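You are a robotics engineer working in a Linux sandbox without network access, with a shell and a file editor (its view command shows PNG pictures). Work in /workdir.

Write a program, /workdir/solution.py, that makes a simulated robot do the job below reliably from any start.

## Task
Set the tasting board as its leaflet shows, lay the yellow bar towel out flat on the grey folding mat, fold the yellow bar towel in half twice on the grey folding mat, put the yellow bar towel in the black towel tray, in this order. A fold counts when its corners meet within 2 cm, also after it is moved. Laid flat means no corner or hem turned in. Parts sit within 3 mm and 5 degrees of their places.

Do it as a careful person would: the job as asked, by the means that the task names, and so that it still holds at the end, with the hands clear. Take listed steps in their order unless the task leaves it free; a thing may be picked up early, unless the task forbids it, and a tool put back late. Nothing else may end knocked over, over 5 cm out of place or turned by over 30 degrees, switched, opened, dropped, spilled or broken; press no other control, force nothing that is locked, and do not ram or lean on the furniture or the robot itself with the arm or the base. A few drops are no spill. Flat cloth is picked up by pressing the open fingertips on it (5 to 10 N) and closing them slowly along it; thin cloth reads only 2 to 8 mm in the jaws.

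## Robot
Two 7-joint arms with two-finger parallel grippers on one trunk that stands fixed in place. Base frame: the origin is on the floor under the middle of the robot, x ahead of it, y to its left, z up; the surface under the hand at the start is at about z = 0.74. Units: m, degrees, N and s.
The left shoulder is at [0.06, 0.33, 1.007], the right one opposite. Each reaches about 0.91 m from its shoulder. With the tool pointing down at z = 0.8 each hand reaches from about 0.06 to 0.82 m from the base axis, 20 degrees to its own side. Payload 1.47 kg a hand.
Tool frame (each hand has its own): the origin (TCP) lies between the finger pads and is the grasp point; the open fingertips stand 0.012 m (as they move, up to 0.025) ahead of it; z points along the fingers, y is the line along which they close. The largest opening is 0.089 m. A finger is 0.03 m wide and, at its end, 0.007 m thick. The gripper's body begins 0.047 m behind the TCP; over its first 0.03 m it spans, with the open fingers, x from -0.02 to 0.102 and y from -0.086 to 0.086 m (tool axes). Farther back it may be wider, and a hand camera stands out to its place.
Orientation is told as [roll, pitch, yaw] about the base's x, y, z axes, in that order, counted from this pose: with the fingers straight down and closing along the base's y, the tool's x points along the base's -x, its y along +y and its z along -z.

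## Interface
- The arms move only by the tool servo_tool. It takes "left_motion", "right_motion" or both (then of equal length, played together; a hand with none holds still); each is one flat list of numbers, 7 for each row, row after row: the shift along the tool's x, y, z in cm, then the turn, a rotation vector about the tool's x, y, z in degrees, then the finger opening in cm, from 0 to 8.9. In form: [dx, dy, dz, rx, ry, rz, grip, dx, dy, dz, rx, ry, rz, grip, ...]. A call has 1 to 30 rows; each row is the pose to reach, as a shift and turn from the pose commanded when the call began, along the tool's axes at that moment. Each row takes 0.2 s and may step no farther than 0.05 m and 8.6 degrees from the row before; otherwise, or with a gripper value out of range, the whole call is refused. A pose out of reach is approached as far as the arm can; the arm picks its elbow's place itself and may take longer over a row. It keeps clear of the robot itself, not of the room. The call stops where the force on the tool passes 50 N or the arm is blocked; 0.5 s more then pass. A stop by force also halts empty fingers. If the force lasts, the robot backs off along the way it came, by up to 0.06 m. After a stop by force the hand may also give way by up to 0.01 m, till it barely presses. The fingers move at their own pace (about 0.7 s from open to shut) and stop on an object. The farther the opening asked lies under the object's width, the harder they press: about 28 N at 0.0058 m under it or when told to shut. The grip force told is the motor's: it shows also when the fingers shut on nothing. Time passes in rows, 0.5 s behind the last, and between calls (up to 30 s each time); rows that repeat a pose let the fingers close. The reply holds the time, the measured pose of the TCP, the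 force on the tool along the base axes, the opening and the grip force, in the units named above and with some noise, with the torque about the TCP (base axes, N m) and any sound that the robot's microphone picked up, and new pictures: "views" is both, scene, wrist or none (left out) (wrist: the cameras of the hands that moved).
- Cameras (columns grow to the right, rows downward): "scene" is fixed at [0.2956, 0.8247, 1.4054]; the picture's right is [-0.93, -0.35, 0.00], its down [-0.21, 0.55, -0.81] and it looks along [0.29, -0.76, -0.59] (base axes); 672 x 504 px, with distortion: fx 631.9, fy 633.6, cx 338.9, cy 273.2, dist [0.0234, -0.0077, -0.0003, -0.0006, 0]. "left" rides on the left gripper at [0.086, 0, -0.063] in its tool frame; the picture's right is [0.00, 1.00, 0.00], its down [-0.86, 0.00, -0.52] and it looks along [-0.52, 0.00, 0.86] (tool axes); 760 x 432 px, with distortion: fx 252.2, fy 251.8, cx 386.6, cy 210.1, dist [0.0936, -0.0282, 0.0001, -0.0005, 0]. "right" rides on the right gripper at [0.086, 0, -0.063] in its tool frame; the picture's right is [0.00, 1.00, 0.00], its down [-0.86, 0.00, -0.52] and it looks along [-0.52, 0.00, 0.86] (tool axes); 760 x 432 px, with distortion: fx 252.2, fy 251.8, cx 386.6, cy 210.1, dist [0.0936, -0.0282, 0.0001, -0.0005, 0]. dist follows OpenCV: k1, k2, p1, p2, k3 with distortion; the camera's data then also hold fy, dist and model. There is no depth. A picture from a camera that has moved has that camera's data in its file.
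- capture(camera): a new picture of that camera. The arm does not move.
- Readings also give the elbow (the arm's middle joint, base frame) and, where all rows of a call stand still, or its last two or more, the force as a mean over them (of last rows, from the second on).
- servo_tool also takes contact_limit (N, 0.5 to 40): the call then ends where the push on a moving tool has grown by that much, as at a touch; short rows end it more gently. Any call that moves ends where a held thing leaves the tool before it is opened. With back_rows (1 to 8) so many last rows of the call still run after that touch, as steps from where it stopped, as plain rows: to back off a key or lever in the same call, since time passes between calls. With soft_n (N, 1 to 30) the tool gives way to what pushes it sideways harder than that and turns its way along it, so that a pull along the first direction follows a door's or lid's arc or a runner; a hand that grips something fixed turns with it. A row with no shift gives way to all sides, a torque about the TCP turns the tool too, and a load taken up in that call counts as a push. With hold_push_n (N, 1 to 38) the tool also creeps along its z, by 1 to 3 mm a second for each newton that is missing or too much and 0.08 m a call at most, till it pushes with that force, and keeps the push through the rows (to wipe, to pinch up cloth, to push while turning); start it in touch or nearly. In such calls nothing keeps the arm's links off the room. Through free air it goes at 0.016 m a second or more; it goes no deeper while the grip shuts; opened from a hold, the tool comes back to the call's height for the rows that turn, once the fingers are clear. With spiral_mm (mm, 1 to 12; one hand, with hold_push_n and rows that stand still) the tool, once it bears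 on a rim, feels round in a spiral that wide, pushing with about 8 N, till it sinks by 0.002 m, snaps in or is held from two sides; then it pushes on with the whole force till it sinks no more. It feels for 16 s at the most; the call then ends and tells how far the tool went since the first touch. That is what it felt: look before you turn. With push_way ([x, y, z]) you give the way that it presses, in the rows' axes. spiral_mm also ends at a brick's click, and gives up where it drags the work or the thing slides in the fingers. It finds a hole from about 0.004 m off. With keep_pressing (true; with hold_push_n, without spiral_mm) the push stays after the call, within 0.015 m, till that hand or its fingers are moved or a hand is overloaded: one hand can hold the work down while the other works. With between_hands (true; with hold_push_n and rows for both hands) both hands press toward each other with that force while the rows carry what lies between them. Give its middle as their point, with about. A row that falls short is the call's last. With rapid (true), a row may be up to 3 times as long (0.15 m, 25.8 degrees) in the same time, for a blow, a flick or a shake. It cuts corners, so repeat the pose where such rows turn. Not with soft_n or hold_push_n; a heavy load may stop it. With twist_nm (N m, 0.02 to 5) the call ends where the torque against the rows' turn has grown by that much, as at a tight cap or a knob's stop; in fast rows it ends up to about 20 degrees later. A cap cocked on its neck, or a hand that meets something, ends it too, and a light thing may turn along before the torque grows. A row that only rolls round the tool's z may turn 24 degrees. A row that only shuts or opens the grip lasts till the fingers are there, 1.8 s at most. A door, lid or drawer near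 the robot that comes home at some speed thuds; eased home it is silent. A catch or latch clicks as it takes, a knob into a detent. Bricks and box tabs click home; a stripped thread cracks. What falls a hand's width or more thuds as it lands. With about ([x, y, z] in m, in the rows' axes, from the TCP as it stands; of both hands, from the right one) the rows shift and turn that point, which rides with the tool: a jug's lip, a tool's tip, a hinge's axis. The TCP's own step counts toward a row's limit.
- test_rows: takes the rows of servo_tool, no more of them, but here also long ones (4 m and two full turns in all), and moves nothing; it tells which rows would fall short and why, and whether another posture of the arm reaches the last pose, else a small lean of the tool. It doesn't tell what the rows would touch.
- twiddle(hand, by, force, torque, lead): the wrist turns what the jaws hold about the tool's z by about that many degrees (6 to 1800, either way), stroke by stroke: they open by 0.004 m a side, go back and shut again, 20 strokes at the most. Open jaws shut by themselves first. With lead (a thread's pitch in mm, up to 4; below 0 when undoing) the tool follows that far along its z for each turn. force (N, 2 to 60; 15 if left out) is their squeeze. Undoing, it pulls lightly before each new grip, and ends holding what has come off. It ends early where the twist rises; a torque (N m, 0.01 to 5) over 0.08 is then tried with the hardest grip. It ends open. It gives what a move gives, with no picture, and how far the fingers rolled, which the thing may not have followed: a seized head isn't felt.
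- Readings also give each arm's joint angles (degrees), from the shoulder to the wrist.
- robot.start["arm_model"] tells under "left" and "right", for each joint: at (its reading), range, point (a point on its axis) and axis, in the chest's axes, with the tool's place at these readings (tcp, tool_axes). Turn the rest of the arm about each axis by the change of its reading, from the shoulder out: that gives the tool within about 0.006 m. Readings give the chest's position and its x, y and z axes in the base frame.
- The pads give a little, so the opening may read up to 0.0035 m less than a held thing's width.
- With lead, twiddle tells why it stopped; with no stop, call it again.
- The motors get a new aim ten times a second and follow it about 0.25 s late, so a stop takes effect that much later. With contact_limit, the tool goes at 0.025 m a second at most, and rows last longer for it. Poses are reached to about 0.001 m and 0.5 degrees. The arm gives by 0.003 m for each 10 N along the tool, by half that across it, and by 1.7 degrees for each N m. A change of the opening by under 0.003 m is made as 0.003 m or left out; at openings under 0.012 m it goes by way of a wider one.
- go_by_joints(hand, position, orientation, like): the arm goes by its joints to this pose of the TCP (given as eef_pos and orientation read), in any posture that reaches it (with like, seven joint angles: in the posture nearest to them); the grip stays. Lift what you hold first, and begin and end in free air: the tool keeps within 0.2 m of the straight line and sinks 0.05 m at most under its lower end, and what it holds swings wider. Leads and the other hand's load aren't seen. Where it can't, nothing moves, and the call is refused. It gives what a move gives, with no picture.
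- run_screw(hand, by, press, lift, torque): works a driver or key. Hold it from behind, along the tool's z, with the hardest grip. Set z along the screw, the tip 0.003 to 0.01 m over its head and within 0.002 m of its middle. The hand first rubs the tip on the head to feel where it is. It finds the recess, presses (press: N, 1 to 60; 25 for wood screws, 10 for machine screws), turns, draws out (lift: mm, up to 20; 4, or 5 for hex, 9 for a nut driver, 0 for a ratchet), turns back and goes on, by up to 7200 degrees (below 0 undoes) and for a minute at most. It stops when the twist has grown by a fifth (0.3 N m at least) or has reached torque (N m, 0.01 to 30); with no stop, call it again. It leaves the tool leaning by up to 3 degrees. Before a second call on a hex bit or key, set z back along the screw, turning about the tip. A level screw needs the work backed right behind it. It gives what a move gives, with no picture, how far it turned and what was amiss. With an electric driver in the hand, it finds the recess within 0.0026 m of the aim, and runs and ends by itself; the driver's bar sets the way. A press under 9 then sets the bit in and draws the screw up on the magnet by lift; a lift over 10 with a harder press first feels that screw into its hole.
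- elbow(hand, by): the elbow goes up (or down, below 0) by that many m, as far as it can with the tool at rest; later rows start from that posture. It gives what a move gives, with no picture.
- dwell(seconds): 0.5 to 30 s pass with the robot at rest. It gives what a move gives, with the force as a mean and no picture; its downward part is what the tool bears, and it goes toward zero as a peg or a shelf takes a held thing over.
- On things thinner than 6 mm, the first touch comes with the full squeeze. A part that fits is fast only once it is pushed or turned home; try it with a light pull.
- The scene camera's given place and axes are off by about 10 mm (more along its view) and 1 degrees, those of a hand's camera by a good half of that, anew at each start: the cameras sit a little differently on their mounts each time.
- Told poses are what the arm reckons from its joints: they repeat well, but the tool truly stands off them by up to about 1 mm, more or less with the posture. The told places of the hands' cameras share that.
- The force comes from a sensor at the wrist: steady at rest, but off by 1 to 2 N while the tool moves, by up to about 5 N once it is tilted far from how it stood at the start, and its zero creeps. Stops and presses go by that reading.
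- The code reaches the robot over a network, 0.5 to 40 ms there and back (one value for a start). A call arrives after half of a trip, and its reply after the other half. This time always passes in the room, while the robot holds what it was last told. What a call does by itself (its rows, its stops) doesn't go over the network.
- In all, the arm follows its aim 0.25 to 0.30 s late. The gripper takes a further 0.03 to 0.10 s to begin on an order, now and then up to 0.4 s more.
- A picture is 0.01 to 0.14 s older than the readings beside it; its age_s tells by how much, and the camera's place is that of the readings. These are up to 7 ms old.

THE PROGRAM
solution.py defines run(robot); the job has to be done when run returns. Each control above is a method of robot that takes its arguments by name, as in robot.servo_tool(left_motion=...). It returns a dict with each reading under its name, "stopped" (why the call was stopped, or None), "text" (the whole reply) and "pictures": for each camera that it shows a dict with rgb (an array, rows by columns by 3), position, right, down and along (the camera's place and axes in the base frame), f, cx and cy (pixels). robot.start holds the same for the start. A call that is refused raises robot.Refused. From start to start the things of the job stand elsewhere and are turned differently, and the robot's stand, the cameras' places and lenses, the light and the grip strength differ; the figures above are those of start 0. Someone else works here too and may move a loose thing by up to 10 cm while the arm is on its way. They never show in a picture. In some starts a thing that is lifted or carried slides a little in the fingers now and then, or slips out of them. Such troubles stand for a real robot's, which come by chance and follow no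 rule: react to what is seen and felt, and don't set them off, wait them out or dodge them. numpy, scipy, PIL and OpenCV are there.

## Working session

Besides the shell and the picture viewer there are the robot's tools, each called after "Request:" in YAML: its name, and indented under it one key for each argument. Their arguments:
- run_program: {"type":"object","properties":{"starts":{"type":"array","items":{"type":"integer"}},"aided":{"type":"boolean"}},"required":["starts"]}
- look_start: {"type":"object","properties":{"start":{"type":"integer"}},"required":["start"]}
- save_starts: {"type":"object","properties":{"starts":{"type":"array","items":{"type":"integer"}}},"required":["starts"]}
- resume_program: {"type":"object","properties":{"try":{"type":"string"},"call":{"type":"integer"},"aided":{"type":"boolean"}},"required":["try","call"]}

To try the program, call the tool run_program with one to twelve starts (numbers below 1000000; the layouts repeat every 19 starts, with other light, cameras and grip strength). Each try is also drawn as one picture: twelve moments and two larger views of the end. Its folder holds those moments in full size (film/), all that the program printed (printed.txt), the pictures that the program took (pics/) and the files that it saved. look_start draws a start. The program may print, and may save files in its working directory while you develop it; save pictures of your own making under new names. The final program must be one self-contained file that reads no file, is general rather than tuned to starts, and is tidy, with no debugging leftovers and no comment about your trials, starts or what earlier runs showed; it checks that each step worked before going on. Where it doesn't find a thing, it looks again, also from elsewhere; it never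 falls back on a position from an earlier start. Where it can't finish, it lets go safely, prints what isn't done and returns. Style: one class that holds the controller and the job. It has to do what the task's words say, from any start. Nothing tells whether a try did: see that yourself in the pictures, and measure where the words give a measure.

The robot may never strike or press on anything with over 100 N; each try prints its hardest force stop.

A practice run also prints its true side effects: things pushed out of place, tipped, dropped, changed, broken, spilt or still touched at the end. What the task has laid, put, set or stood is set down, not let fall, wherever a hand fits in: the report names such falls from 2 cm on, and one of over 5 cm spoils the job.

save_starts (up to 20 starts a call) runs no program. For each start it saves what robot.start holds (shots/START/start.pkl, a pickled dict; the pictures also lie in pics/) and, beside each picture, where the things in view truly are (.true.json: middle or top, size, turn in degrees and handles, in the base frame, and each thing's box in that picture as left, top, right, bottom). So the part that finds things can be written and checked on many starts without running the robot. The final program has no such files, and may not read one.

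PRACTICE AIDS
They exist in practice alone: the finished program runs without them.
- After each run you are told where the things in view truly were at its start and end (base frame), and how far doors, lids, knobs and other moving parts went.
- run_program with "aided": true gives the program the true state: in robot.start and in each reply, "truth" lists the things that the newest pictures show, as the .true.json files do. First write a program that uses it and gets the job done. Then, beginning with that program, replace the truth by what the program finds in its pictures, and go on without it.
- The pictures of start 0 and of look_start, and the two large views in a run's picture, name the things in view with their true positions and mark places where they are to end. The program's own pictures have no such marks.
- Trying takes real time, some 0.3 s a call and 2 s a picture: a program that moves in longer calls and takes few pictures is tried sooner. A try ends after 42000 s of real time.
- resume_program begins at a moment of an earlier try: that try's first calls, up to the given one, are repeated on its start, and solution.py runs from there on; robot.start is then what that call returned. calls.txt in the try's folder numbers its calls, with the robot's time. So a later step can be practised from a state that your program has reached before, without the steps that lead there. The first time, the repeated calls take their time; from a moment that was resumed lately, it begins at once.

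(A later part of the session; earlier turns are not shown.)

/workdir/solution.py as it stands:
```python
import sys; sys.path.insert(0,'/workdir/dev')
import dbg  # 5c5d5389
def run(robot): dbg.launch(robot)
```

```bash
cd /workdir; cat src/60_towel* src/90_run*; cat dev/dbg.py; cat tmp/mk.sh
```

```text
    # ------------------------------------------------------------------ the towel

    def board_end(self):
        """How far to the right the board reaches."""
        return carry(self.board, rectangle(0.1275, 0.0525, 0))[:, 1].min()

    def make_room(self):
        """Nudge the board to the left, by less than 5 cm, if it covers the towel's place on the mat."""
        shift = min(self.mat[1, 3] + 0.225 - self.board_end(), 0.044)
        if shift < 0.02:
            return
        way = 90 + wrap(heading(self.board[:2, 0]) - 90, 180)
        end = self.board[:2, 3] - 0.1275 * unit(way)

        def fingers(past, z):
            return aim(end + (past - 0.02) * unit(way), z, way, 20 * unit(way))

        self.travel({**REST, LEFT: fingers(-0.03, 0.88)}, grip=0.06)
        if self.fit_board([self.look(LEFT)], slide=4):
            end = self.board[:2, 3] - 0.1275 * unit(way)
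            self.go(LEFT, fingers(-0.015, TABLE + 0.0285), pace=0.02)
            self.feel(LEFT, fingers(shift, TABLE + 0.0285), 15)
            self.go(LEFT, fingers(-0.015, 0.79), fingers(-0.015, 0.9))
        self.set_board()

    def holds(self, hand):
        return self.grip[hand] == 0 and self.width(hand) > 0.0008

    def pinch(self, hand, edge, inward, yaw, depth, force=5):
        """Pin the cloth with one fingertip, that deep inside an edge, and sweep the edge up to it with the other."""
        def fingers(width, up):
            return aim(edge + (depth - width / 2) * unit(inward), TABLE + tip_length(wide) + up, yaw)

        wide = depth + 0.012
        self.go(hand, fingers(wide, 0.06), fingers(wide, 0.02), grip=wide)
        self.feel(hand, fingers(wide, -0.01), 2)
        up = self.pose(hand)[2] - fingers(wide, 0)[2]
        widths = wide, *np.linspace(wide, 0.013, int(wide / 0.007)), 0, 0, 0
        self.play({hand: [(fingers(width, up), width) for width in widths]}, hold_push_n=force)
        self.go(hand, self.shifted(hand, up=0.008), rest=1)
        self.note('pinch', hand, 'up', up * 1000, 'w', self.width(hand) * 1000)
        return self.width(hand)

    def smooth(self, outward):
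        """Let go, stroke the pinched cloth open toward each hand's heading, and pat it down."""
        self.move({hand: [self.told[hand]] for hand in outward}, grip=0.03, rest=3)
        self.move({hand: [self.shifted(hand, 0.026 * unit(way))] for hand, way in outward.items()}, pace=0.01)
        for hand in outward:
            self.feel(hand, self.shifted(hand, up=-0.03), 3)
        self.move({hand: [self.shifted(hand, up=0.06)] for hand in outward}, pace=0.025)

    def take_corner(self, hand, corner, yaw):
        """Pinch a corner, after a close look at it. False if it isn't there or the fingers don't get it."""
        inward = corner['long'] + wrap(corner['short'] - corner['long']) / 2
        for depth in (0.036, 0.041):
            self.travel({hand: aim(corner['tip'] + 0.012 * unit(inward), 0.86, yaw)}, grip=depth + 0.012,
                        clear=0.93 * (depth < 0.04))
            chart = self.chart(self.look(hand))
            if chart is None:
                return False
            tips = [self.tip(chart, corner['tip'], inward, 0.05)]
            if corner['on top']:
                tips = [seen['tip'] for seen in self.corners(chart) if abs(wrap(seen['long'] - corner['long'])) < 30]
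            tips = [tip for tip in tips if norm(tip - corner['tip']) < 0.025]
            self.note('corner', hand, corner['tip'], tips)
            if not tips:
                return False
            if self.pinch(hand, tips[0], inward, yaw, depth) > 0.0016:
                return True
            self.smooth({hand: inward + 180})
        return False

    def has_room(self, hand, xy):
        """Whether the hand can pinch at this place, clear of the tray and the board."""
        gaps = [(abs(carry(np.linalg.inv(pose), (*xy, TABLE))[:2]) - half).max()
                for pose, half in ((self.tray, (0.13, 0.165)), (self.board, (0.14, 0.08)))]
        return min(gaps) > 0 and 0.15 < norm(xy - SHOULDER[hand]) < REACH

    def pair_plan(self, pair):
        """How good two corners are for lifting the towel, the hem between them, and each hand's first and last yaw."""
        line = pair[LEFT]['tip'] - pair[RIGHT]['tip']
        swing = wrap(90 - heading(line))
        along = {hem: all(abs(wrap(corner[hem] - heading(-SIDE[hand] * line))) < 25 for hand, corner in pair.items())
                 for hem in ('long', 'short')}
        hem = 'long' if norm(line) > 0.29 or along['long'] else 'short'
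        worth = pair[LEFT]['score'] * pair[RIGHT]['score'] * (1 + along['long']) * (1 - abs(swing) / 900)
        yaws = {}
        for hand, corner in pair.items():
            bend = wrap(corner[hem] - corner['short' if hem == 'long' else 'long'])
            turn = swing + wrap(-135 * SIDE[hand] - corner[hem] - bend / 2 - swing)
            lasts = vec(225, 45)[:1 + (hem == 'long')] * SIDE[hand]
            last = min(lasts, key=lambda last: abs(last - turn - easy_yaw(hand, corner['tip'])))
            yaws[hand] = last - turn, last
            worth *= (abs(last - turn - easy_yaw(hand, corner['tip'])) < 160) * (1 - 0.08 * (bend * SIDE[hand] > 0))
        return worth * (abs(swing) < 115) * (0.1 < norm(line) < LENGTH + 0.03), hem, yaws

    def tauten(self, hang, gap):
        """Draw the hands apart till the hem between them pulls. Returns the gap at which it is just slack."""
        def pull():
            return (self.reading['right_force'][1] - self.reading['left_force'][1]) / 2

        slack = pull()
        while gap < LENGTH and all(map(self.holds, HANDS)) and pull() - slack < 0.7:
            gap += 0.006
            self.move({hand: [hang(hand, gap)] for hand in HANDS}, rest=2)
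        self.note('taut', gap, pull() - slack)
        return gap - 0.002 - 0.002 * np.clip(pull() - slack, 0, 4)

    def sweep(self, ways, **options):
        """Move hands that hold the towel. If one loses it they go on; False once neither has it."""
        for _ in range(3):
            if self.move(ways, **options) or not any(map(self.holds, ways)):
                break
            lead = next(iter(ways))
            last = np.argmin([norm(pose[:3] - self.told[lead][:3]) for pose in ways[lead]])
            ways = {hand: way[min(last + 1, len(way) - 1):] for hand, way in ways.items()}
        return any(map(self.holds, ways))

    def spread(self, yaws, hem):
        """Lift the towel by the held corners till it hangs free, and draw it down flat toward the robot."""
        def station(hand, gap, share):
            """A hand's pose on the slope, from 1 at its top to 0 at its end."""
            x, y = self.mat[:2, 3]
            if hem == 'long':
                drop, lean, end = 0.255, 28, (x - 0.125, np.clip(self.board_end() - 0.245, y - 0.042, y))
            else:
                drop, lean, end = 0.38, 60, (max(0.28, x - 0.17), np.clip(self.board_end() - 0.19, y - 0.08, -0.13))
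            back, up, lean = (np.interp(share, (0, 0.1, 0.8, 0.95, 1), values) for values in (
                (0, 0.03, drop - 0.025, drop + 0.06, drop + 0.06), (0.004, 0.025, drop - 0.035, drop + 0.01, drop + 0.03),
                (0, 0, 0.9 * lean, lean, lean)))
            inward = 12 * (hem == 'short') * min(1, 5 * up)
            return aim(vec(*end) + (back, SIDE[hand] * gap / 2), 0.766 + up, yaws[hand], (lean, -SIDE[hand] * inward))

        def lift(hand, share, rise):
            start, end = self.told[hand], station(hand, gap, 1)
            pose = start + (end - start) * (share, share, rise, share, rise, share)
            if len(yaws) == 2:
                line = self.told[LEFT][:2] - self.told[RIGHT][:2]
                turned = unit(heading(line) + share * wrap(90 - heading(line))) * (norm(line) + share * (gap - norm(line)))
                pose[:2] += SIDE[hand] / 2 * (turned - (1 - share) * line - share * vec(0, gap))
            return pose

        gap = {'long': 0.35, 'short': 0.22}[hem] * (len(yaws) - 1)
        course = (0, 0.2), (0.15, 0.65), (0.4, 0.85), (0.7, 0.95), (1, 1)
        if not self.sweep({hand: [lift(hand, *knot) for knot in course] for hand in yaws}, pace=0.03, rest=4):
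            return
        if all(map(self.holds, HANDS)):
            gap = self.tauten(lambda hand, gap: station(hand, gap, 1), gap)
            hem = 'long' if gap > 0.32 else 'short'
        if self.sweep({hand: [station(hand, gap, share) for share in (1, 0.95, 0.8, 0.1, 0)] for hand in yaws}, pace=0.03):
            self.smooth({hand: 135 * SIDE[hand] for hand in yaws if self.holds(hand)})

    def fetch(self, chart):
        """Drag the towel as it lies a little toward the mat's middle."""
        way = self.mat[:2, 3] + (0.1, -0.05) - chart['middle']
        offsets = chart['rim'] - chart['middle']
        edge = chart['rim'][(offsets @ unit(heading(way)) - 3 * abs(offsets @ unit(heading(way) + 90))).argmax()]
        hand = min(HANDS, key=lambda hand: norm(edge - SHOULDER[hand]))
        yaw = easy_yaw(hand, edge) + wrap(heading(way) + 90 - easy_yaw(hand, edge), 180)
        self.travel({**REST, hand: aim(edge, 0.86, yaw)})
        self.pinch(hand, edge, heading(-way), yaw, 0.036)
        self.go(hand, self.shifted(hand, 0.1 * unit(heading(way))), pace=0.015)
        self.smooth({hand: heading(way)})

    def open_corners(self, chart):
        """The towel's corners: those of its outline if it lies open, else those that its stripes show."""
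        tips, blunt = self.quad(chart)
        if min(abs(self.misfit(chart, *sides)).max() for sides in ((BREADTH, LENGTH), (LENGTH, BREADTH))) > 0.04:
            return self.corners(chart)
        corners = []
        for i, tip in enumerate(tips):
            short, long = map(heading, sorted((tips[i - 1] - tip, tips[i - 3] - tip), key=norm))
            corners.append({'tip': tip, 'long': long, 'short': short, 'score': ramp(blunt[i], 0.05, 0), 'on top': False})
        return corners

    def lies_flat(self, chart):
        """Whether the towel lies on the mat with no corner or hem turned in."""
        tips, blunt = self.quad(chart)
        beyond = abs(carry(np.linalg.inv(self.mat), np.c_[tips, [TABLE] * 4])[:, :2]) - (0.17, 0.245)
        self.note('flat?', tips.ravel(), 'blunt', blunt * 1000, 'misfit', self.misfit(chart, BREADTH, LENGTH) * 1000)
        return abs(self.misfit(chart, BREADTH, LENGTH)).max() < 0.02 and blunt.max() < 0.008 and beyond.max() < 0.015

    def lay_out(self):
        """Lay the towel out flat on the mat and return its chart."""
        place = self.mat[:2, 3] + (0.2, 0.05)
        for _ in range(10):
            chart = self.see_towel(place)
            if self.lies_flat(chart):
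                return chart
            corners = self.open_corners(chart)
            self.note('corners', [(c['tip'], round(float(c['score']), 2)) for c in corners[:5]])
            plans = [(*self.pair_plan(pair), pair) for pair in
                     (dict(zip(HANDS, two)) for two in itertools.permutations(corners, 2))]
            best = max([plan[0] for plan in plans], default=0)
            plans = [plan for plan in plans if plan[0] > max(0.25, 0.75 * best)
                     and all(self.has_room(hand, corner['tip']) for hand, corner in plan[3].items())]
            if plans:
                _, hem, yaws, pair = max(plans, key=lambda plan: plan[0])
                self.note('pair', hem, yaws, pair)
                if self.take_pair(pair, {hand: yaws[hand][0] for hand in HANDS}):
                    self.spread({hand: yaws[hand][1] for hand in HANDS}, hem)
                    place = self.mat[:2, 3] + (0.06 * (hem == 'short'), 0)
            else:
                self.fetch(chart)
                place = chart['middle'] - 0.05
        raise RuntimeError('the towel does not lie flat')

    def take_pair(self, pair, yaws):
        """Pinch a corner with each hand, or let go again if one of them fails."""
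        line = pair[LEFT]['tip'] - pair[RIGHT]['tip']
        self.travel({hand: aim(pair[hand]['tip'] + SIDE[hand] * max(0.15 - norm(line) / 2, 0) * unit(heading(line)),
                               0.93, yaws[hand]) if norm(line) > 0.25 or hand == LEFT else REST[hand] for hand in HANDS})
        if not self.take_corner(LEFT, pair[LEFT], yaws[LEFT]):
            return False
        if norm(line) < 0.25:
            self.go(LEFT, aim(self.told[LEFT][:2] + 0.02 * unit(heading(line)), 0.78, yaws[LEFT], -30 * unit(heading(line))))
        if not self.take_corner(RIGHT, pair[RIGHT], yaws[RIGHT]):
            self.go(LEFT, aim(self.told[LEFT], 0.77, yaws[LEFT]))
            self.smooth({LEFT: (pair[LEFT]['long'] + wrap(pair[LEFT]['short'] - pair[LEFT]['long']) / 2) + 180})
            return False
        return True

    def arch(self, hand, xy, yaw, apex, landing):
        """The way on which a hand turns the cloth over to a place."""
        start, end = self.told[hand], aim(xy, 0, yaw)
        knots = (0.04, 0.03), (0.35, 0.9 * apex), (0.5, apex), (0.65, 0.9 * apex), (0.93, landing + 0.026), (1, landing)
        return [aim(start + share * (end - start), 0.768 + up, start[3] + share * (yaw - start[3])) for share, up in knots]

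    def fold_lengthwise(self, chart):
        """With both hands, lay the far corners on the near ones."""
        near_left, far_left, far_right, near_right = self.open_corners(chart)
        pair, goals = {LEFT: far_left, RIGHT: far_right}, {LEFT: near_left, RIGHT: near_right}
        turn = heading(far_left['tip'] - far_right['tip']) - 90
        if not self.take_pair(pair, {hand: turn + 135 * SIDE[hand] for hand in HANDS}):
            return False
        ways = {hand: self.arch(hand, goals[hand]['tip'] + 0.028 * unit(turn - 45 * SIDE[hand]), turn + 45 * SIDE[hand], 0.095, 0.005)
                for hand in HANDS}
        self.sweep(ways, pace=0.02)
        self.note('landed', self.look(LEFT)['width'], self.look(RIGHT)['width'])
        self.smooth({hand: turn + 135 * SIDE[hand] for hand in HANDS})
        return True

    def fold_across(self, chart):
        """With the right hand, lay the right end of the halved towel on the left one."""
        tips, _ = self.quad(chart)
        left, right = tips[:2].mean(0), tips[2:].mean(0)
        way = heading(left - right)
        self.travel({**REST, RIGHT: aim(right, 0.86, way - 270)})
        self.look(RIGHT)
        if self.pinch(RIGHT, right, way, way - 270, 0.044, 7) < 0.003:
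            self.note('thin')
        self.look(RIGHT)
        self.sweep({RIGHT: self.arch(RIGHT, left - 0.034 * unit(way), way - 270, 0.145, 0.012)}, pace=0.02)
        self.look(RIGHT)
        self.smooth({RIGHT: way})
        return True

    def stow(self, chart):
        """Take the folded towel by its hems, carry it over the board and draw it down into the tray."""
        tips, _ = self.quad(chart)
        left, right = tips[:2].mean(0), tips[2:].mean(0)
        way = heading(right - left)
        self.see_tray([self.look_down(LEFT, self.tray[:2, 3])])
        self.travel({**REST, LEFT: aim(left, 0.88, way + 90)})
        self.look(LEFT)
        self.pinch(LEFT, left, way, way + 90, 0.058, 8)
        self.look(LEFT)
        middle, lay = self.tray[:2, 3], heading(self.tray[:2, 1])
        lay = -90 + wrap(lay + 90, 180)

        def station(past, z):
            return aim(middle + past * unit(lay), z, lay + 270)

        self.sweep({LEFT: [self.shifted(LEFT, 0.02 * unit(way), 0.05), self.shifted(LEFT, 0.06 * unit(way), 0.2),
                           self.shifted(LEFT, 0.06 * unit(way), 0.3), aim(middle - (0.1, -0.05), 1.06, lay + 270),
                           station(-0.125, 1.0)]}, pace=0.025, rest=4)
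        self.look(LEFT)
        self.sweep({LEFT: [station(-0.125, 0.945), station(-0.075, 0.915), station(0.04, 0.8), station(0.06, 0.78)]}, pace=0.02)
        self.look(LEFT)
        self.smooth({LEFT: lay})
        return self.chart(self.look_down(LEFT, middle, 1.0), 0.012)

    def do_towel(self):
        self.make_room()
        for shift in (0, 0.1, -0.1):
            if self.see_tray([self.look_down(LEFT, self.mat[:2, 3] + (0.25, 0.45 + shift))]):
                break
        self.calibrate_right()
        chart = self.lay_out()
        self.fold_lengthwise(chart)
        chart = self.see_towel(chart['middle'] - (0.06, 0), 0.006)
        self.note('FOLD1', self.misfit(chart, BREADTH / 2, LENGTH) * 1000)
        self.fold_across(chart)
        chart = self.see_towel(chart['middle'] + (0, 0.1), 0.01)
        self.note('FOLD2', self.misfit(chart, BREADTH / 2, LENGTH / 2) * 1000)
        chart = self.stow(chart)
        self.note('TRAY', self.misfit(chart, BREADTH / 2, LENGTH / 2) * 1000)
        self.travel(REST)
    def run(self):
        try:
            self.travel({RIGHT: REST[RIGHT]})
            self.set_board()
            self.do_towel()
        except RuntimeError as error:
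            print('Not done:', error)


def run(robot):
    Job(robot).run()
"Records every call so that a try can be replayed offline."
import pickle, numpy as np, os, glob, traceback, time
np.set_printoptions(precision=3,suppress=True,linewidth=220)
def log(*a):
    with open('log.txt','a') as f: print(*[round(x,3) if isinstance(x,float) else x for x in a],file=f)
class Rec:
    def __init__(s,r):
        s.r=r; s.Refused=r.Refused; s.start=r.start; s.n=0; os.makedirs('rec',exist_ok=True); s.save('start',{},r.start)
    def save(s,name,kw,out): pickle.dump((name,kw,dict(out)),open('rec/%04d_%s.pkl'%(s.n,name),'wb')); s.n+=1
    def __getattr__(s,name):
        def f(**kw):
            out=getattr(s.r,name)(**kw); s.save(name,kw,out)
            if name=='capture':
                t=[t for t in out.get('truth') or [] if 'towel' in t['name'] and 'own_corners' in t]
                log('#%d look'%(s.n-1),kw['camera'],*([t[0]['own_corners'],t[0]['top_z'],t[0]['lies_open']] if t else []))
            elif name=='servo_tool':
                ex=[l for l in out['text'].split('\n') if ':' not in l or len(l)>110]
                if ex and 'as much as was asked' not in ex[0] and 'contact_limit' not in kw: log('#%d !!'%(s.n-1),str(ex)[:300])
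            elif name=='test_rows' and 'short' in out['text']: log('#%d test'%(s.n-1),out['text'].replace('\n',' ')[:400])
            return out
        return f
def launch(robot,step=None):
    src=''.join(open(f).read() for f in sorted(glob.glob('/workdir/src/*.py'))); open('main.py','w').write(src)
    g={}; exec(compile(src,'main.py','exec'),g); g['Job'].note=lambda s,*a:log('  t%.0f'%s.reading['time_s'],*a); g['print']=lambda *a:(log('PRINT',*a),print(*a))
    try:
        if step: step(g['Job'](Rec(robot)),g)
        else: g['run'](Rec(robot))
    except Exception: log(traceback.format_exc()); raise
# stub that runs src/ with recording; the checksum tells versions apart
cd /workdir; cat src/*.py > /tmp/m.py; python -m pyflakes /tmp/m.py 2>/dev/null; python -c "exec(open('/tmp/m.py').read())" || exit 1
printf "import sys; sys.path.insert(0,'/workdir/dev')\nimport dbg  # %s\ndef run(robot): dbg.launch(robot)\n" "$(md5sum < /tmp/m.py | cut -c1-8)" > solution.py
```

```bash
cd /workdir; cat src/30_see*
```

```text
    # ------------------------------------------------------------------ pictures

    def look(self, camera):
        return self.view(self.robot.capture(camera=camera)['pictures'][camera], camera)

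    def view(self, picture, camera):
        """A picture with its camera's data, colour maps and the hand that took it."""
        view = dict(picture, camera=camera, tool=self.tool(camera), width=self.width(camera))
        view['axes'] = np.array([picture['right'], picture['down'], picture['along']])
        view['image'] = cv2.GaussianBlur(picture['rgb'].astype(np.float32), (0, 0), 0.7)
        hue, sat, value = cv2.split(cv2.cvtColor(view['image'] / 255, cv2.COLOR_RGB2HSV))
        hue -= 8 * ramp(value, 0.92, 1) * (hue < 36)    # Glare turns orange toward yellow.
        for name, (middle, spread, least) in HUES.items():
            view[name] = ramp(abs(wrap(hue - middle)), 1.5 * spread, spread) * ramp(sat, least / 2, least)
        view['white'] = ramp(sat, 0.24, 0.12) * ramp(value, 0.2, 0.35)
        weakest = view['image'].min(2)
        view['pale'] = view['white'] * ramp(weakest / np.percentile(weakest, 99.8), 0.4, 0.9)
        red, _, blue = cv2.split(view['image'])
        cool = (blue - red) / (blue + red + 30)
        view['blue'] = ramp(cool - np.percentile(cool, 90), -0.11, -0.05)
        view['dark'] = ramp(value / np.percentile(value, 70), 0.9, 0.4)
        slopes = [cv2.Sobel(view['image'], -1, *way) for way in ((1, 0), (0, 1))]
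        view['edge'] = ramp(norm(np.dstack(slopes), axis=2) / 8, 3, 15)
        view['free'] = ~self.shadow(view, [(self.fingers(view['width']), view['tool'])])
        return view

    @staticmethod
    def fingers(width):
        tip = tip_length(width)
        return {'solids': [np.array([(x, side * (width / 2 + y), tip - back)
                                     for back, thick in ((0, 0.007), (0.04, 0.02), (0.075, 0.04))
                                     for x in (-0.015, 0.015) for y in (0, thick)]) for side in (1, -1)]}

    def project(self, view, points, mount=None):
        """Pixels of points of the base frame; mount is the camera's offset from its told place."""
        mount = self.mount[view['camera']] if mount is None else mount
        seen = (np.asarray(points) - view['position']) @ view['axes'].T - mount[3:]
        seen = seen @ cv2.Rodrigues(mount[:3])[0]
        depth = np.maximum(seen[..., 2], 1e-3)
        x, y = seen[..., 0] / depth, seen[..., 1] / depth
        k1, k2, p1, p2, _ = view['dist']
        r2 = np.minimum(x * x + y * y, 3.2)
        gain = 1 + k1 * r2 + k2 * r2 * r2
        return np.stack([view['f'] * (x * gain + 2 * p1 * x * y + p2 * (r2 + 2 * x * x)) + view['cx'],
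                         view['fy'] * (y * gain + p1 * (r2 + 2 * y * y) + 2 * p2 * x * y) + view['cy']], -1)

    @staticmethod
    def sample(image, pixels):
        pixels = np.atleast_2d(pixels).astype(np.float32)
        flat = pixels.ndim == 2
        values = cv2.remap(image.astype(np.float32, copy=False), pixels[None] if flat else pixels,
                           None, cv2.INTER_LINEAR)
        return values[0] if flat else values

    def shadow(self, view, things, margin=3):
        """Mask of the pixels that the given (shape, pose) pairs cover."""
        mask = np.zeros(view['rgb'].shape[:2], np.uint8)
        for shape, pose in things:
            for solid in shape['solids']:
                pixels = np.clip(self.project(view, carry(pose, solid)), -5000, 5000)
                cv2.fillConvexPoly(mask, cv2.convexHull(pixels.round().astype(np.int32)), 1)
        return cv2.dilate(mask, np.ones((2 * margin + 1,) * 2, np.uint8)) > 0

    def outline(self, view, shape, pose):
        """Short pieces (start, end; own frame) of the edges that a shape shows in a view."""
        def pieces(line):
            counts = np.ceil(norm(np.diff(line, axis=0), axis=1) / shape['step'] + 1e-9).astype(int)
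            marks = np.r_[0, np.cumsum(counts)]
            cuts = np.stack([np.interp(np.arange(marks[-1] + 1), marks, column) for column in line.T], 1)
            return np.stack([cuts[:-1], cuts[1:]], 1)

        def outside(edges, covers):
            for j in covers:
                corners = pixels[j][hulls[j]]
                sides = np.roll(corners, -1, 0) - corners
                offsets = self.project(view, carry(pose, edges.mean(1)))[:, None] - corners
                beyond = offsets[..., 0] * sides[:, 1] - offsets[..., 1] * sides[:, 0]
                edges = edges[(beyond > 0.3 * norm(sides, axis=1)).any(1)]
            return edges

        solids = shape['solids']
        pixels = [self.project(view, carry(pose, solid)).astype(np.float32) for solid in solids]
        hulls = [cv2.convexHull(corners, returnPoints=False).ravel() for corners in pixels]
        every = range(len(solids))
        return np.concatenate(
            [outside(pieces(line), [j for j in every if solids[j][0, 2] >= line[0, 2]]) for line in shape['lines']]
            + [outside(pieces(solids[i][np.r_[hulls[i], hulls[i][0]]]), [j for j in every if j != i]) for i in every])

    def match(self, view, edges, free, reach, slide):
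        """For each piece of edge the nearest edge in the picture: its pixel, normal and weight."""
        start, end = self.project(view, edges).transpose(1, 0, 2)
        middle, along = (start + end) / 2, end - start
        normal = along[:, ::-1] * (1, -1) / (norm(along, axis=1, keepdims=True) + 1e-9)
        shown = (self.sample(free, middle) > 0.99) & (norm(along, axis=1) > 0.5)
        shown &= ((middle > 4) & (middle < vec(*free.shape[::-1]) - 5)).all(1)
        if slide and shown.any():
            shifts = np.array(list(itertools.product(range(-slide, slide + 1), repeat=2)))
            spots = middle[shown] + shifts[:, None]
            step = self.sample(view['image'], spots + normal[shown]) - self.sample(view['image'], spots - normal[shown])
            middle = middle + shifts[np.minimum(norm(step, axis=-1), 40).mean(1).argmax()]
        offsets = np.arange(-reach - 1, reach + 1.01, 0.5)
        profile = self.sample(view['image'], middle[:, None] + normal[:, None] * offsets[:, None])
        slope = norm(profile[:, 2:] - profile[:, :-2], axis=-1)
        before, here, after, offsets = slope[:, :-2], slope[:, 1:-1], slope[:, 2:], offsets[2:-2]
        peak = (here >= before) & (here >= after)
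        best = np.arange(len(here)), (np.minimum(here, 30) * peak * np.exp(-(offsets / reach) ** 2)).argmax(1)
        bend = np.minimum(before[best] - 2 * here[best] + after[best], -1e-3)
        offset = offsets[best[1]] + 0.25 * (before[best] - after[best]) / bend * peak[best]
        weight = ramp(here[best], 3, 12) * peak[best]
        return (middle + normal * offset[:, None])[shown], normal[shown], weight[shown], shown

    def fit(self, views, shape, pose, slack, reaches=(4, 3, 2, 2, 1.5), slide=0, hiders=(), calibrate=False):
        """Move a shape till its edges lie on those in the views.

        slack tells how far it may go along and about its own axes (m, degrees). With calibrate, the
        camera's mount is fitted too. Returns the pose and the share of its edges that were found,
        counted in the direction that has fewest.
        """
        def moved(x):
            step = np.eye(4)
            step[:3, :3], step[:3, 3] = cv2.Rodrigues(np.radians(x[3:6]))[0], x[:3]
            return pose @ step

        def misfit(x):
            return np.concatenate([((self.project(view, carry(moved(x), points), x[6:]) - found) * normal).sum(1)
                                   for view, points, found, normal, _ in matches])

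        camera = views[0]['camera']
        frees = [view['free'] & ~self.shadow(view, hiders) for view in views]
        scale = np.r_[slack, np.full(6, 0.01 * calibrate)]
        loose = np.flatnonzero(scale)
        x = np.r_[np.zeros(6), self.mount[camera]]
        for stage, reach in enumerate(reaches):
            matches = []
            for view, free in zip(views, frees):
                edges = self.outline(view, shape, moved(x))
                *found, shown = self.match(view, carry(moved(x), edges), free, reach, slide * (stage == 0))
                matches.append((view, edges[shown].mean(1), *found))
            weight = np.concatenate([m[-1] for m in matches])
            if weight.sum() < 8:
                return pose, 0.0
            for turn in range(3):
                error = misfit(x)
                trust = weight if slide and stage == turn == 0 else weight / (1 + (3 * error / reach) ** 2)
                slopes = np.stack([(misfit(x + 1e-3 * scale * (np.arange(12) == i)) - error) * 1e3 for i in loose], 1)
                x[loose] -= scale[loose] * np.linalg.solve(
                    slopes.T * trust @ slopes + np.eye(len(loose)),
                    slopes.T * trust @ error + x[loose] / scale[loose])
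            self.mount[camera] = x[6:].copy()
        normals = np.concatenate([m[3] for m in matches])
        found = normals.T * (weight * ramp(abs(misfit(x)), 1.2, 0.6)) @ normals
        return moved(x), float(np.linalg.eigvals(np.linalg.solve(normals.T @ normals + np.eye(2), found)).real.min())

    def level(self, view, image, area, height, cell):
        """An image of a view as it falls on a level plane; rows go along x, columns along y."""
        xs, ys = (np.arange(low, high, cell) for low, high in area)
        grid = np.stack(np.broadcast_arrays(xs[:, None], ys[None], TABLE + height), -1)
        return self.sample(image, self.project(view, grid))

    def candidates(self, views, shape, colour, count):
        """The likeliest poses of a thing on the table, by the clues that all views share."""
        area, cell = shape['area'], shape['cell']
        layers = []
        for clue, _, points in shape['clues']:
            seen, shown = (sum(self.level(view, image(view), area, points[0, 2], cell) for view in views)
                           for image in (lambda v: v[colour if clue == 'own' else clue] * v['free'],
                                         lambda v: v['free']))
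            layers.append(seen / np.maximum(shown, min(3, len(views))))
        scores = []
        for turn in shape['turns']:
            score = 0
            for layer, (_, weight, points) in zip(layers, shape['clues']):
                cells = np.round(carry(frame((0, 0), turn), points)[:, :2] / cell).astype(int)
                half = abs(cells).max()
                kernel = np.zeros((2 * half + 1,) * 2, np.float32)
                np.add.at(kernel, tuple((cells + half).T), weight / len(points))
                score = score + cv2.filter2D(layer, -1, kernel)
            scores.append(score)
        best = np.max(scores, 0)
        peaks = np.argwhere((best == ndimage.maximum_filter(best, 11)) & (best > 0.1))
        peaks = sorted(map(tuple, peaks), key=lambda peak: -best[peak])[:count]
        return [(frame(np.array(area)[:, 0] + cell * vec(*peak),
                       shape['turns'][np.argmax([score[peak] for score in scores])]), best[peak])
                for peak in peaks]


    def search(self, views, name, area):
        """Find a part in whatever pose it rests: a swarm of poses drifts toward those that suit its clues.

        Returns the pose and the share of its edges that were found.
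        """
        def amount(clue, points):
            seen = sum(self.sample(layer, self.project(view, points)) for view, layer in zip(views, layers[clue]))
            return seen[..., 0] / np.maximum(seen[..., 1], 2)

        def swarm(places):
            turns = Rotation.from_quat(self.dice.normal(size=(len(places), 4)))
            for spread in np.geomspace(1, 0.06, 14):
                axes = turns.as_matrix()
                feet = places - axes[:, :, 2] * shape['height'] / 2
                lowest = (np.vstack(shape['solids']) @ axes[:, 2].T + feet[:, 2]).min(0) - TABLE
                score = sum(weight * amount(clue, feet[:, None] + points @ axes.transpose(0, 2, 1)).mean(1)
                            for clue, weight, points in shape['body'])
                score -= 30 * np.maximum(abs(lowest - 0.01) - 0.011, 0) + 0.3 * (axes[:, 2, 2] < -0.8)
                order = np.argsort(-score)
                kept = np.repeat(order[:150], 8)
                noise = self.dice.normal(0, spread, (len(kept), 6))
                noise[::8] = 0
                places, turns = places[kept] + 0.008 * noise[:, :3], turns[kept] * Rotation.from_rotvec(0.4 * noise[:, 3:])
            pose = np.eye(4)
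            pose[:3, :3], pose[:3, 3] = axes[order[0]], feet[order[0]]
            return pose, score[order[0]]

        shape, colour, _ = PARTS[name]
        frees = [view['free'] & ~self.shadow(view, self.others(name), 0) for view in views]
        layers = {clue: [np.dstack([view[colour if clue == 'own' else clue] * free, free]) for view, free in zip(views, frees)]
                  for clue, _, _ in shape['body']}
        main = shape['body'][0][0]
        places = self.dice.uniform(*np.array([*area, (TABLE + 0.004, TABLE + 0.05)]).T, (300, 300, 3))
        around = np.mean([amount(main, places + (*0.04 * unit(way), 0)) for way in range(0, 360, 90)], 0)
        places = places.reshape(-1, 3)[np.argsort((around - amount(main, places)).ravel())[:400]]
        found = []
        for _ in range(8):
            near = places[norm(places - places[0], axis=1) < 0.04]
            pose, score = swarm(near[self.dice.integers(len(near), size=3000)])
            pose, share = self.fit(views, {**shape, 'lines': []}, pose, (0.003, 0.003, 0.003, 5, 5, 5 * (shape is SIGN)),
                                   hiders=self.others(name))
            found.append((score * share, pose, share))
            places = places[np.argsort(norm(places - places[0], axis=1) < 0.015, kind='stable')]
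        return max(found, key=lambda entry: entry[0])[1:]

    def find_flat(self, views, shape, least):
        """The pose of the mat or the tray, or None if less than that share of its edges shows."""
        for pose, _ in self.candidates(views, shape, None, 3):
            pose, share = self.fit(views, shape, pose, (0.01, 0.01, 0, 0, 0, 3), hiders=self.others())
            if share > least:
                return pose
        return None

    def calibrate(self, views, shape, pose, slack):
        """Fit a camera's mount along with a shape, from several beginnings. Returns the pose and its share."""
        camera, fits = views[0]['camera'], []
        for first in (12, 5):
            self.mount[camera], moved = np.zeros(6), pose
            for slide in (first, 6, 3):
                moved, share = self.fit(views, shape, moved, slack, slide=slide, hiders=self.others(), calibrate=True)
                fits.append((moved, share, self.mount[camera]))
        pose, share, self.mount[camera] = max(fits, key=lambda fit: fit[1])
        self.note('calibrate', share, self.mount[camera] * 1000)
        return pose, share
```

```bash
cd /workdir; cat src/40_board*
```

```text
    # ------------------------------------------------------------------ the tasting board

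    def seat(self, name):
        return self.board @ frame(PARTS[name][2], z=PARTS[name][0]['floor'])

    def seated(self, name):
        """Whether the part was last seen standing in its place."""
        if not self.stands(name):
            return False
        offset = np.linalg.inv(self.seat(name)) @ self.parts[name]
        square = PARTS[name][0] is not SIGN or abs(wrap(heading(offset[:2, 0]), 180)) < 4
        return square and norm(offset[:3, 3]) < 0.0028

    def stands(self, name):
        """Whether the part was last seen standing on the table or on the floor of its seat."""
        return name in self.parts and self.parts[name][2, 2] > 1 - 1e-9

    def others(self, name=None):
        """Shapes and poses of all parts but the named one."""
        things = [(PARTS[other][0], pose) for other, pose in self.parts.items() if other != name]
        if self.held and self.held[0] != name:
            things.append((PARTS[self.held[0]][0], self.tool(LEFT) @ self.held[1]))
        return things

    def fit_part(self, views, name, pose, slide=0, hiders=()):
        """Fit an upright part near a pose. A sign is tried at several places along its plate, and turns."""
        shape = PARTS[name][0]
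        slack = 0.005, 0.005, 0, 0, 0, 8 * (shape is SIGN)
        best = self.fit(views, shape, pose, slack, slide=slide, hiders=hiders)
        for along, turn in ((0.004, 0), (-0.004, 0), (0, 9), (0, -9), (0.008, 0), (-0.008, 0)):
            if shape is SIGN and best[1] < 0.8:
                other = self.fit(views, shape, pose @ frame((along, 0), turn, 0), slack, slide=slide, hiders=hiders)
                best = max(best, other, key=lambda fit: fit[1])
        return best

    def fit_board(self, views, slide=0):
        """Bring the board's pose up to date; False if it isn't where it was."""
        pose, share = self.fit(views, BOARD, self.board, (0.01, 0.01, 0, 0, 0, 3), slide=slide, hiders=self.others())
        if share > 0.6:
            self.board = pose
        return share > 0.6

    def look_around(self, xy, yaws):
        """Close views of a place from several sides."""
        views = []
        for yaw in yaws:
            self.travel({LEFT: aim(xy + 0.03 * unit(yaw), 0.92, yaw, -8 * unit(yaw))}, grip=OPEN)
            views.append(self.look(LEFT))
        return views

    def find_board(self, views):
        """Find the board. The first time, it also serves to calibrate the left hand's camera."""
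        slack, fits, mount = (0.02, 0.02, 0, 0, 0, 5), [], self.mount[LEFT]
        for (pose, _), flip in itertools.product(self.candidates(views, BOARD, None, 2), (0, 180)):
            fits.append(self.fit(views, BOARD, pose @ frame((0, 0), flip, 0), slack, slide=10, calibrate=self.board is None))
            self.mount[LEFT] = mount
        pose, share = max(fits, key=lambda fit: fit[1], default=(None, 0))
        if share > 0.3 and self.board is None:
            pose, share = self.calibrate(views + self.look_around(pose[:2, 3], (270, 180, 90)), BOARD, pose, slack)
        if share < (0.65 if self.board is None else 0.42):
            return False
        self.board = pose
        return True

    def find_part(self, views, name):
        shape, colour, _ = PARTS[name]
        if self.coloured(views, name, self.seat(name)):
            pose, share = self.fit_part(views, name, self.seat(name))
            if share > 0.48:
                return pose
        for pose, score in self.candidates(views, shape, colour, 4):
            pose, share = self.fit_part(views, name, pose)
            if share > 0.42 and share * score > 0.22 and self.coloured(views, name, pose):
                return pose
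        return None

    def coloured(self, views, name, pose):
        """Whether what stands at a pose has the part's colour."""
        shape, colour, _ = PARTS[name]
        points = carry(pose, np.vstack([clue[2] for clue in shape['clues'][:2]]))

        def amount(kind):
            return sum(self.sample(view[kind] * view['free'], self.project(view, points)).sum() for view in views)
        rivals = max(amount(other) for other in COLUMNS if other != colour)
        return amount(colour) > max(rivals, 0.12 * amount('free'))

    def survey(self, wanted):
        """Find the board and the parts from above; look from other places too while a wanted one is missing."""
        views = []
        for shift, height in (((0, 0), 1.06), ((0.08, -0.1), 1.04), ((-0.04, 0.05), 1.02), ((0.15, 0), 1.08)):
            views = views[-2:]
            for *xy, yaw in ((0.38, 0.19, 90), (0.45, 0.12, 180), (0.45, 0.38, 180), (0.38, 0.40, 270)):
                self.travel({LEFT: aim(vec(*xy) + shift, height, yaw)}, grip=None if self.held else OPEN)
                views.append(self.look(LEFT))
            if not self.find_board(views):
                continue
            found = {name: self.find_part(views, name) for name in PARTS if not (self.held and self.held[0] == name)}
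            self.parts = {name: pose for name, pose in found.items() if pose is not None}
            for name in [name for name in found if name not in self.parts]:
                pose, share = self.search(views, name, PARTS_AREA)
                self.note('search', name, share, pose[:3, 3], pose[:3, 2])
                if share > 0.35:
                    self.parts[name] = pose
            if self.mat is None:
                self.mat = self.find_flat(views, MAT, 0.55)
            if self.mat is not None and all(name in self.parts for name in wanted):
                return views
        missing = [name for name in wanted if name not in self.parts] + ['board or the mat']
        raise RuntimeError(f'cannot find the {missing[0]}')

    def grips(self, name):
        """The ways to take a part as it stands or lies: tool pose in the part's frame, width, and a bonus."""
        shape, down = PARTS[name][0], -self.parts[name][2, :3]
        if down[2] < -0.8:
            height = shape['hold'] + tip_length(shape['width'])
            return [(matrix(aim((0, 0), height, turn)), shape['width'], 0)
                    for turn in range(0, 360, 180 if shape is SIGN else 10)]
        grips = []
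        for (height, width), side, lean in itertools.product(shape['waists'], (1, -1), (0, -25)):
            y = side * np.cross(down, (0, 0, 1))
            if shape is SIGN:
                y, width = (vec(side, 0, 0), width) if abs(down[0]) < 0.7 else (vec(0, side, 0), shape['width'])
            y /= norm(y)
            z = np.cross(np.cross(y, down), y)
            z /= norm(z)
            grip = np.eye(4)
            grip[:3, :3] = np.c_[np.cross(y, z), y, z] @ Rotation.from_euler('y', lean, degrees=True).as_matrix()
            depth = shape['depth'] + 0.015 * np.sin(np.radians(lean))
            grip[:3, 3] = (0, 0, height) + depth * z - tip_length(width) * grip[:3, 2]
            best = height == shape['waists'][0][0] and grip[2, 0] > 0
            if best or not lean:
                grips.append((grip, width, 0.002 * best - lean * 2e-4))
        return grips

    def room(self, name, tool, opening):
        """The least gap between the open hand and the things around a part, and which thing that is."""
        things = {'board': carry(self.board, BOARD['clues'][0][2])}
        for other in self.parts.keys() - {name}:
            solids = [solid[::1 + len(solid) // 32] for solid in PARTS[other][0]['solids']]
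            things[other] = carry(self.parts[other], np.vstack([np.vstack(s + s[:, None]) / 2 for s in solids]))
        tip = tip_length(opening)
        boxes = (-0.015, 0.015, opening / 2 + 0.012, tip), (-0.02, 0.02, opening / 2 + 0.035, tip - 0.05), (0, 0.102, 0.04, -0.047)
        gaps = []
        for other, points in things.items():
            x, y, z = carry(np.linalg.inv(tool), points).T
            gaps += [(np.max([low - x, x - high, abs(y) - half, z - end], 0).min(), other) for low, high, half, end in boxes]
        return min(gaps)

    def choose_grip(self, name, skip=0):
        """The roomiest grip within reach (or a later one): pose in the part's frame, width, gap and nearest thing."""
        ranked = []
        for grip, width, bonus in self.grips(name):
            middle = easy_yaw(LEFT, self.parts[name][:2, 3])
            pose = unmatrix(self.parts[name] @ grip, middle)
            gap, nearest = self.room(name, matrix(pose), width + PLAY)
            ranked.append((min(gap, 0.015) + bonus * (gap > 0.003) - abs(pose[3] - middle) * 2e-5, pose, grip, width, gap, nearest))
        ranked.sort(key=lambda entry: -entry[0])
        ranked = (ranked * 3)[skip % 3:][:len(ranked)]
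        return next((entry for entry in ranked if self.reaches(LEFT, aim(entry[1], 0.93, entry[1][3]), entry[1])), ranked[0])[2:]

    def close_on(self, name, grip, width, short=0.004):
        """From just behind a grip, feel down to it and shut. It may end that much short. Returns whether the part is held."""
        goal = unmatrix(self.parts[name] @ grip, self.told[LEFT][3])
        if self.feel(LEFT, goal, 3, pace=0.005):
            self.go(LEFT, self.shifted(LEFT, up=0.0007 + tip_length(width) - tip_length(width + PLAY)))
        if norm(self.pose(LEFT)[:3] - goal[:3]) < short:
            self.play({LEFT: [(self.told[LEFT], w) for w in (max(width + 0.004, 0.013), *[max(width - 0.008, 0)] * 3)]})
            if -0.0045 < self.width(LEFT) - width < 0.004:
                in_hand = np.linalg.inv(self.tool(LEFT)) @ self.parts.pop(name)
                in_hand[1, 3] = 0
                self.held = name, in_hand
                return True
        self.go(LEFT, grip=width + PLAY, rest=3)
        return False

    def take_part(self, name):
        """Take a standing part by its top; False if it was gone or the fingers missed it."""
        def above(z, turn=0):
            pose = unmatrix(self.parts[name] @ grip, yaw)
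            return aim(pose, z, pose[3] + turn)

        shape = PARTS[name][0]
        grip, width, _, _ = self.choose_grip(name)
        middle = easy_yaw(LEFT, self.parts[name][:2, 3])
        yaw = unmatrix(self.parts[name] @ grip, middle)[3]
        self.travel({LEFT: above(0.88, 50 * np.sign(middle - yaw) * (shape is SIGN))}, clear=0.9, grip=OPEN)
        views = []
        for last in (False, True):
            views.append(self.look(LEFT))
            pose, share = self.fit_part(views, name, self.parts[name], slide=0 if last else 5)
            self.note('take', name, share, (pose - self.parts[name])[:2, 3] * 1000)
            if share < 0.45 or not self.coloured(views[-1:], name, pose):
                return False
            self.parts[name] = pose
            if not last:
                self.go(LEFT, above(0.875), grip=width + PLAY, rest=2)
                self.go(LEFT, above(pose[2, 3] + shape['height'] + 0.036), rest=1)
        self.go(LEFT, above(self.pose(LEFT)[2]))
        return self.close_on(name, grip, width)

    def take_fallen(self, name, attempt):
        """Take a part that lies or leans, after clearing away a part that is in the way."""
        shape = PARTS[name][0]
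        xy = carry(self.parts[name], (0, 0, shape['height'] / 2))[:2]
        views = self.look_around(xy, easy_yaw(LEFT, xy) + vec(110, 0, -110) + 25 * (attempt % 3 - 1))
        pose, share = self.search(views, name, np.c_[xy - 0.07, xy + 0.07])
        self.note('fallen', name, share, pose[:3, 3], pose[:3, 2])
        if share < 0.35:
            return False
        self.parts[name] = pose
        grip, width, gap, nearest = self.choose_grip(name, attempt)
        self.note('grip', width, gap, nearest, unmatrix(pose @ grip, 180))
        if gap < 0.001 and self.stands(nearest):
            if self.take_part(nearest):
                self.put_aside()
            return False
        behind = unmatrix(pose @ grip @ frame((0, 0), z=-0.05), easy_yaw(LEFT, xy))
        self.travel({LEFT: behind}, grip=width + PLAY)
        return self.close_on(name, grip, width, short=shape['depth'] + 0.002)

    def put_aside(self):
        """Put the held part on a free spot of the mat: standing if the grip allows it, else lying ready for that."""
        name, in_hand = self.held
        shape = PARTS[name][0]
        tilt = np.degrees(np.arctan2(in_hand[0, 2], -in_hand[2, 2]))
        stand = -30 < tilt < 74
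        lean = tilt if stand else np.clip(tilt - 90 * np.sign(tilt), -25, 65)
        yaw = 150 if tilt > -30 else -30
        around = np.vstack([carry(self.board, BOARD['clues'][0][2])] + [pose[:3, 3] for pose in self.parts.values()])
        spot = max((vec(self.mat[0, 3] + x, y) for y in np.arange(-0.02, -0.23, -0.02) for x in (0.03, -0.02)),
                   key=lambda spot: min(norm(around[:, :2] - spot, axis=1).min(), 0.16))
        down = aim(spot, 0, yaw, -lean * unit(yaw))
        down[2] = TABLE - carry(matrix(down) @ in_hand, np.vstack(shape['solids']))[:, 2].min()
        self.note('aside', name, tilt, down)
        if self.travel({LEFT: down + (0, 0, 0.025, 0, 0, 0)}) or self.width(LEFT) > self.grip[LEFT] + 0.003:
            self.feel(LEFT, aim(self.told[LEFT], down[2] - 0.01, yaw, self.told[LEFT][4:]), 2.5, pace=0.003)
            pose = self.tool(LEFT) @ in_hand
            self.parts[name] = frame(pose[:2, 3], heading(pose[:2, 0])) if stand else pose
            self.go(LEFT, grip=max(self.width(LEFT) + PLAY, 0.07), rest=4)
            self.go(LEFT, unmatrix(self.tool(LEFT) @ frame((0, 0), z=-0.06), yaw), pace=0.02)
        self.held = None

    def check_held(self, view):
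        """See how the part sits in the fingers now, as it may have slid down; False if it is no longer there."""
        name, in_hand = self.held
        shape = PARTS[name][0]
        if self.width(LEFT) < shape['width'] - 0.005:
            return False
        slack = 0.001, 0.001, 0.001, 0.5, 0.5, 0.5 * (shape is SIGN)
        fits = [self.fit([view], shape, frame((0, 0), z=-drop) @ view['tool'] @ in_hand, slack)
                for drop in np.arange(0, 0.02, 0.002)]
        pose, share = max([(fits[0][0], fits[0][1] + 0.1)] + fits, key=lambda fit: fit[1])
        self.note('held', name, share, (np.linalg.inv(view['tool']) @ pose - in_hand)[:3, 3] * 1000)
        self.held = name, np.linalg.inv(view['tool']) @ pose
        return True

    def over_seat(self, name, yaw, gap):
        """The hand's pose that holds the part upright with its foot that far over its seat."""
        in_hand = self.held[1]
        part = matrix(aim((0, 0), 0, yaw)) @ in_hand
        turn = heading(part[:2, 0]) - heading(self.board[:2, 0])
        if PARTS[name][0] is SIGN:
            turn -= wrap(turn, 180)
        return unmatrix(self.seat(name) @ frame((0, 0), turn, gap) @ np.linalg.inv(in_hand), yaw)

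    def seat_part(self, name):
        """Carry the held part to its place and set it down there; False if it was lost or doesn't go in."""
        shape = PARTS[name][0]
        for attempt in range(5):
            middle = easy_yaw(LEFT, self.seat(name)[:2, 3])
            yaw = middle + wrap(heading(self.board[:2, 0]) - middle, 180)
            over = self.over_seat(name, yaw, shape['rim'] + 0.012)
            far = norm(self.pose(LEFT)[:2] - over[:2]) > 0.006
            self.travel({LEFT: over}, clear=self.over_seat(name, yaw, 0.092)[2] if far else 0)
            view = self.look(LEFT)
            if not self.check_held(view):
                return False
            if not self.fit_board([view], slide=4):
                self.survey([])
                continue
            self.go(LEFT, self.over_seat(name, yaw, shape['rim'] + 0.004), pace=0.01, rest=1)
            self.go(LEFT, self.over_seat(name, yaw, shape['rim'] + 0.002))
            self.feel(LEFT, self.over_seat(name, yaw, -0.004), 2.5, pace=0.002)
            gap = self.pose(LEFT)[2] - self.over_seat(name, yaw, 0)[2]
            self.note('gap', name, gap * 1000, self.reading['left_force'])
            if gap < 0.45 * shape['rim']:
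                self.go(LEFT, grip=shape['width'] + PLAY - 0.002, rest=3)
                self.held, self.parts[name] = None, self.seat(name)
                self.go(LEFT, self.shifted(LEFT, up=0.03), aim(self.told[LEFT], 0.885, self.told[LEFT][3]), pace=0.02)
                return True
        self.put_aside()
        return False

    def set_part(self, name):
        misses = 0
        for _ in range(10):
            if name not in self.parts:
                self.survey([name])
            if self.seated(name):
                return
            if not self.stands(name) or misses % 3 == 2:
                if self.take_fallen(name, misses):
                    self.put_aside()
                    misses = 0
                    continue
            elif self.take_part(name) and self.seat_part(name):
                self.go(LEFT, grip=OPEN, rest=3)
                view = self.look(LEFT)
                self.parts[name], share = self.fit_part([view], name, self.seat(name))
                self.note('set', name, share, (self.parts[name] - self.seat(name))[:2, 3] * 1000)
                if share > 0.5 and self.fit_board([view]) and self.seated(name):
                    return
            misses += 1
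            self.held = None
            self.parts.pop(name, None)
        raise RuntimeError(f'the {name} is not in its place')

    def set_board(self):
        self.survey(PARTS)
        for _ in range(3):
            for name in PARTS:
                self.set_part(name)
            self.survey(PARTS)
            if all(map(self.seated, PARTS)):
                return
        raise RuntimeError('not every part stays in its place')
```

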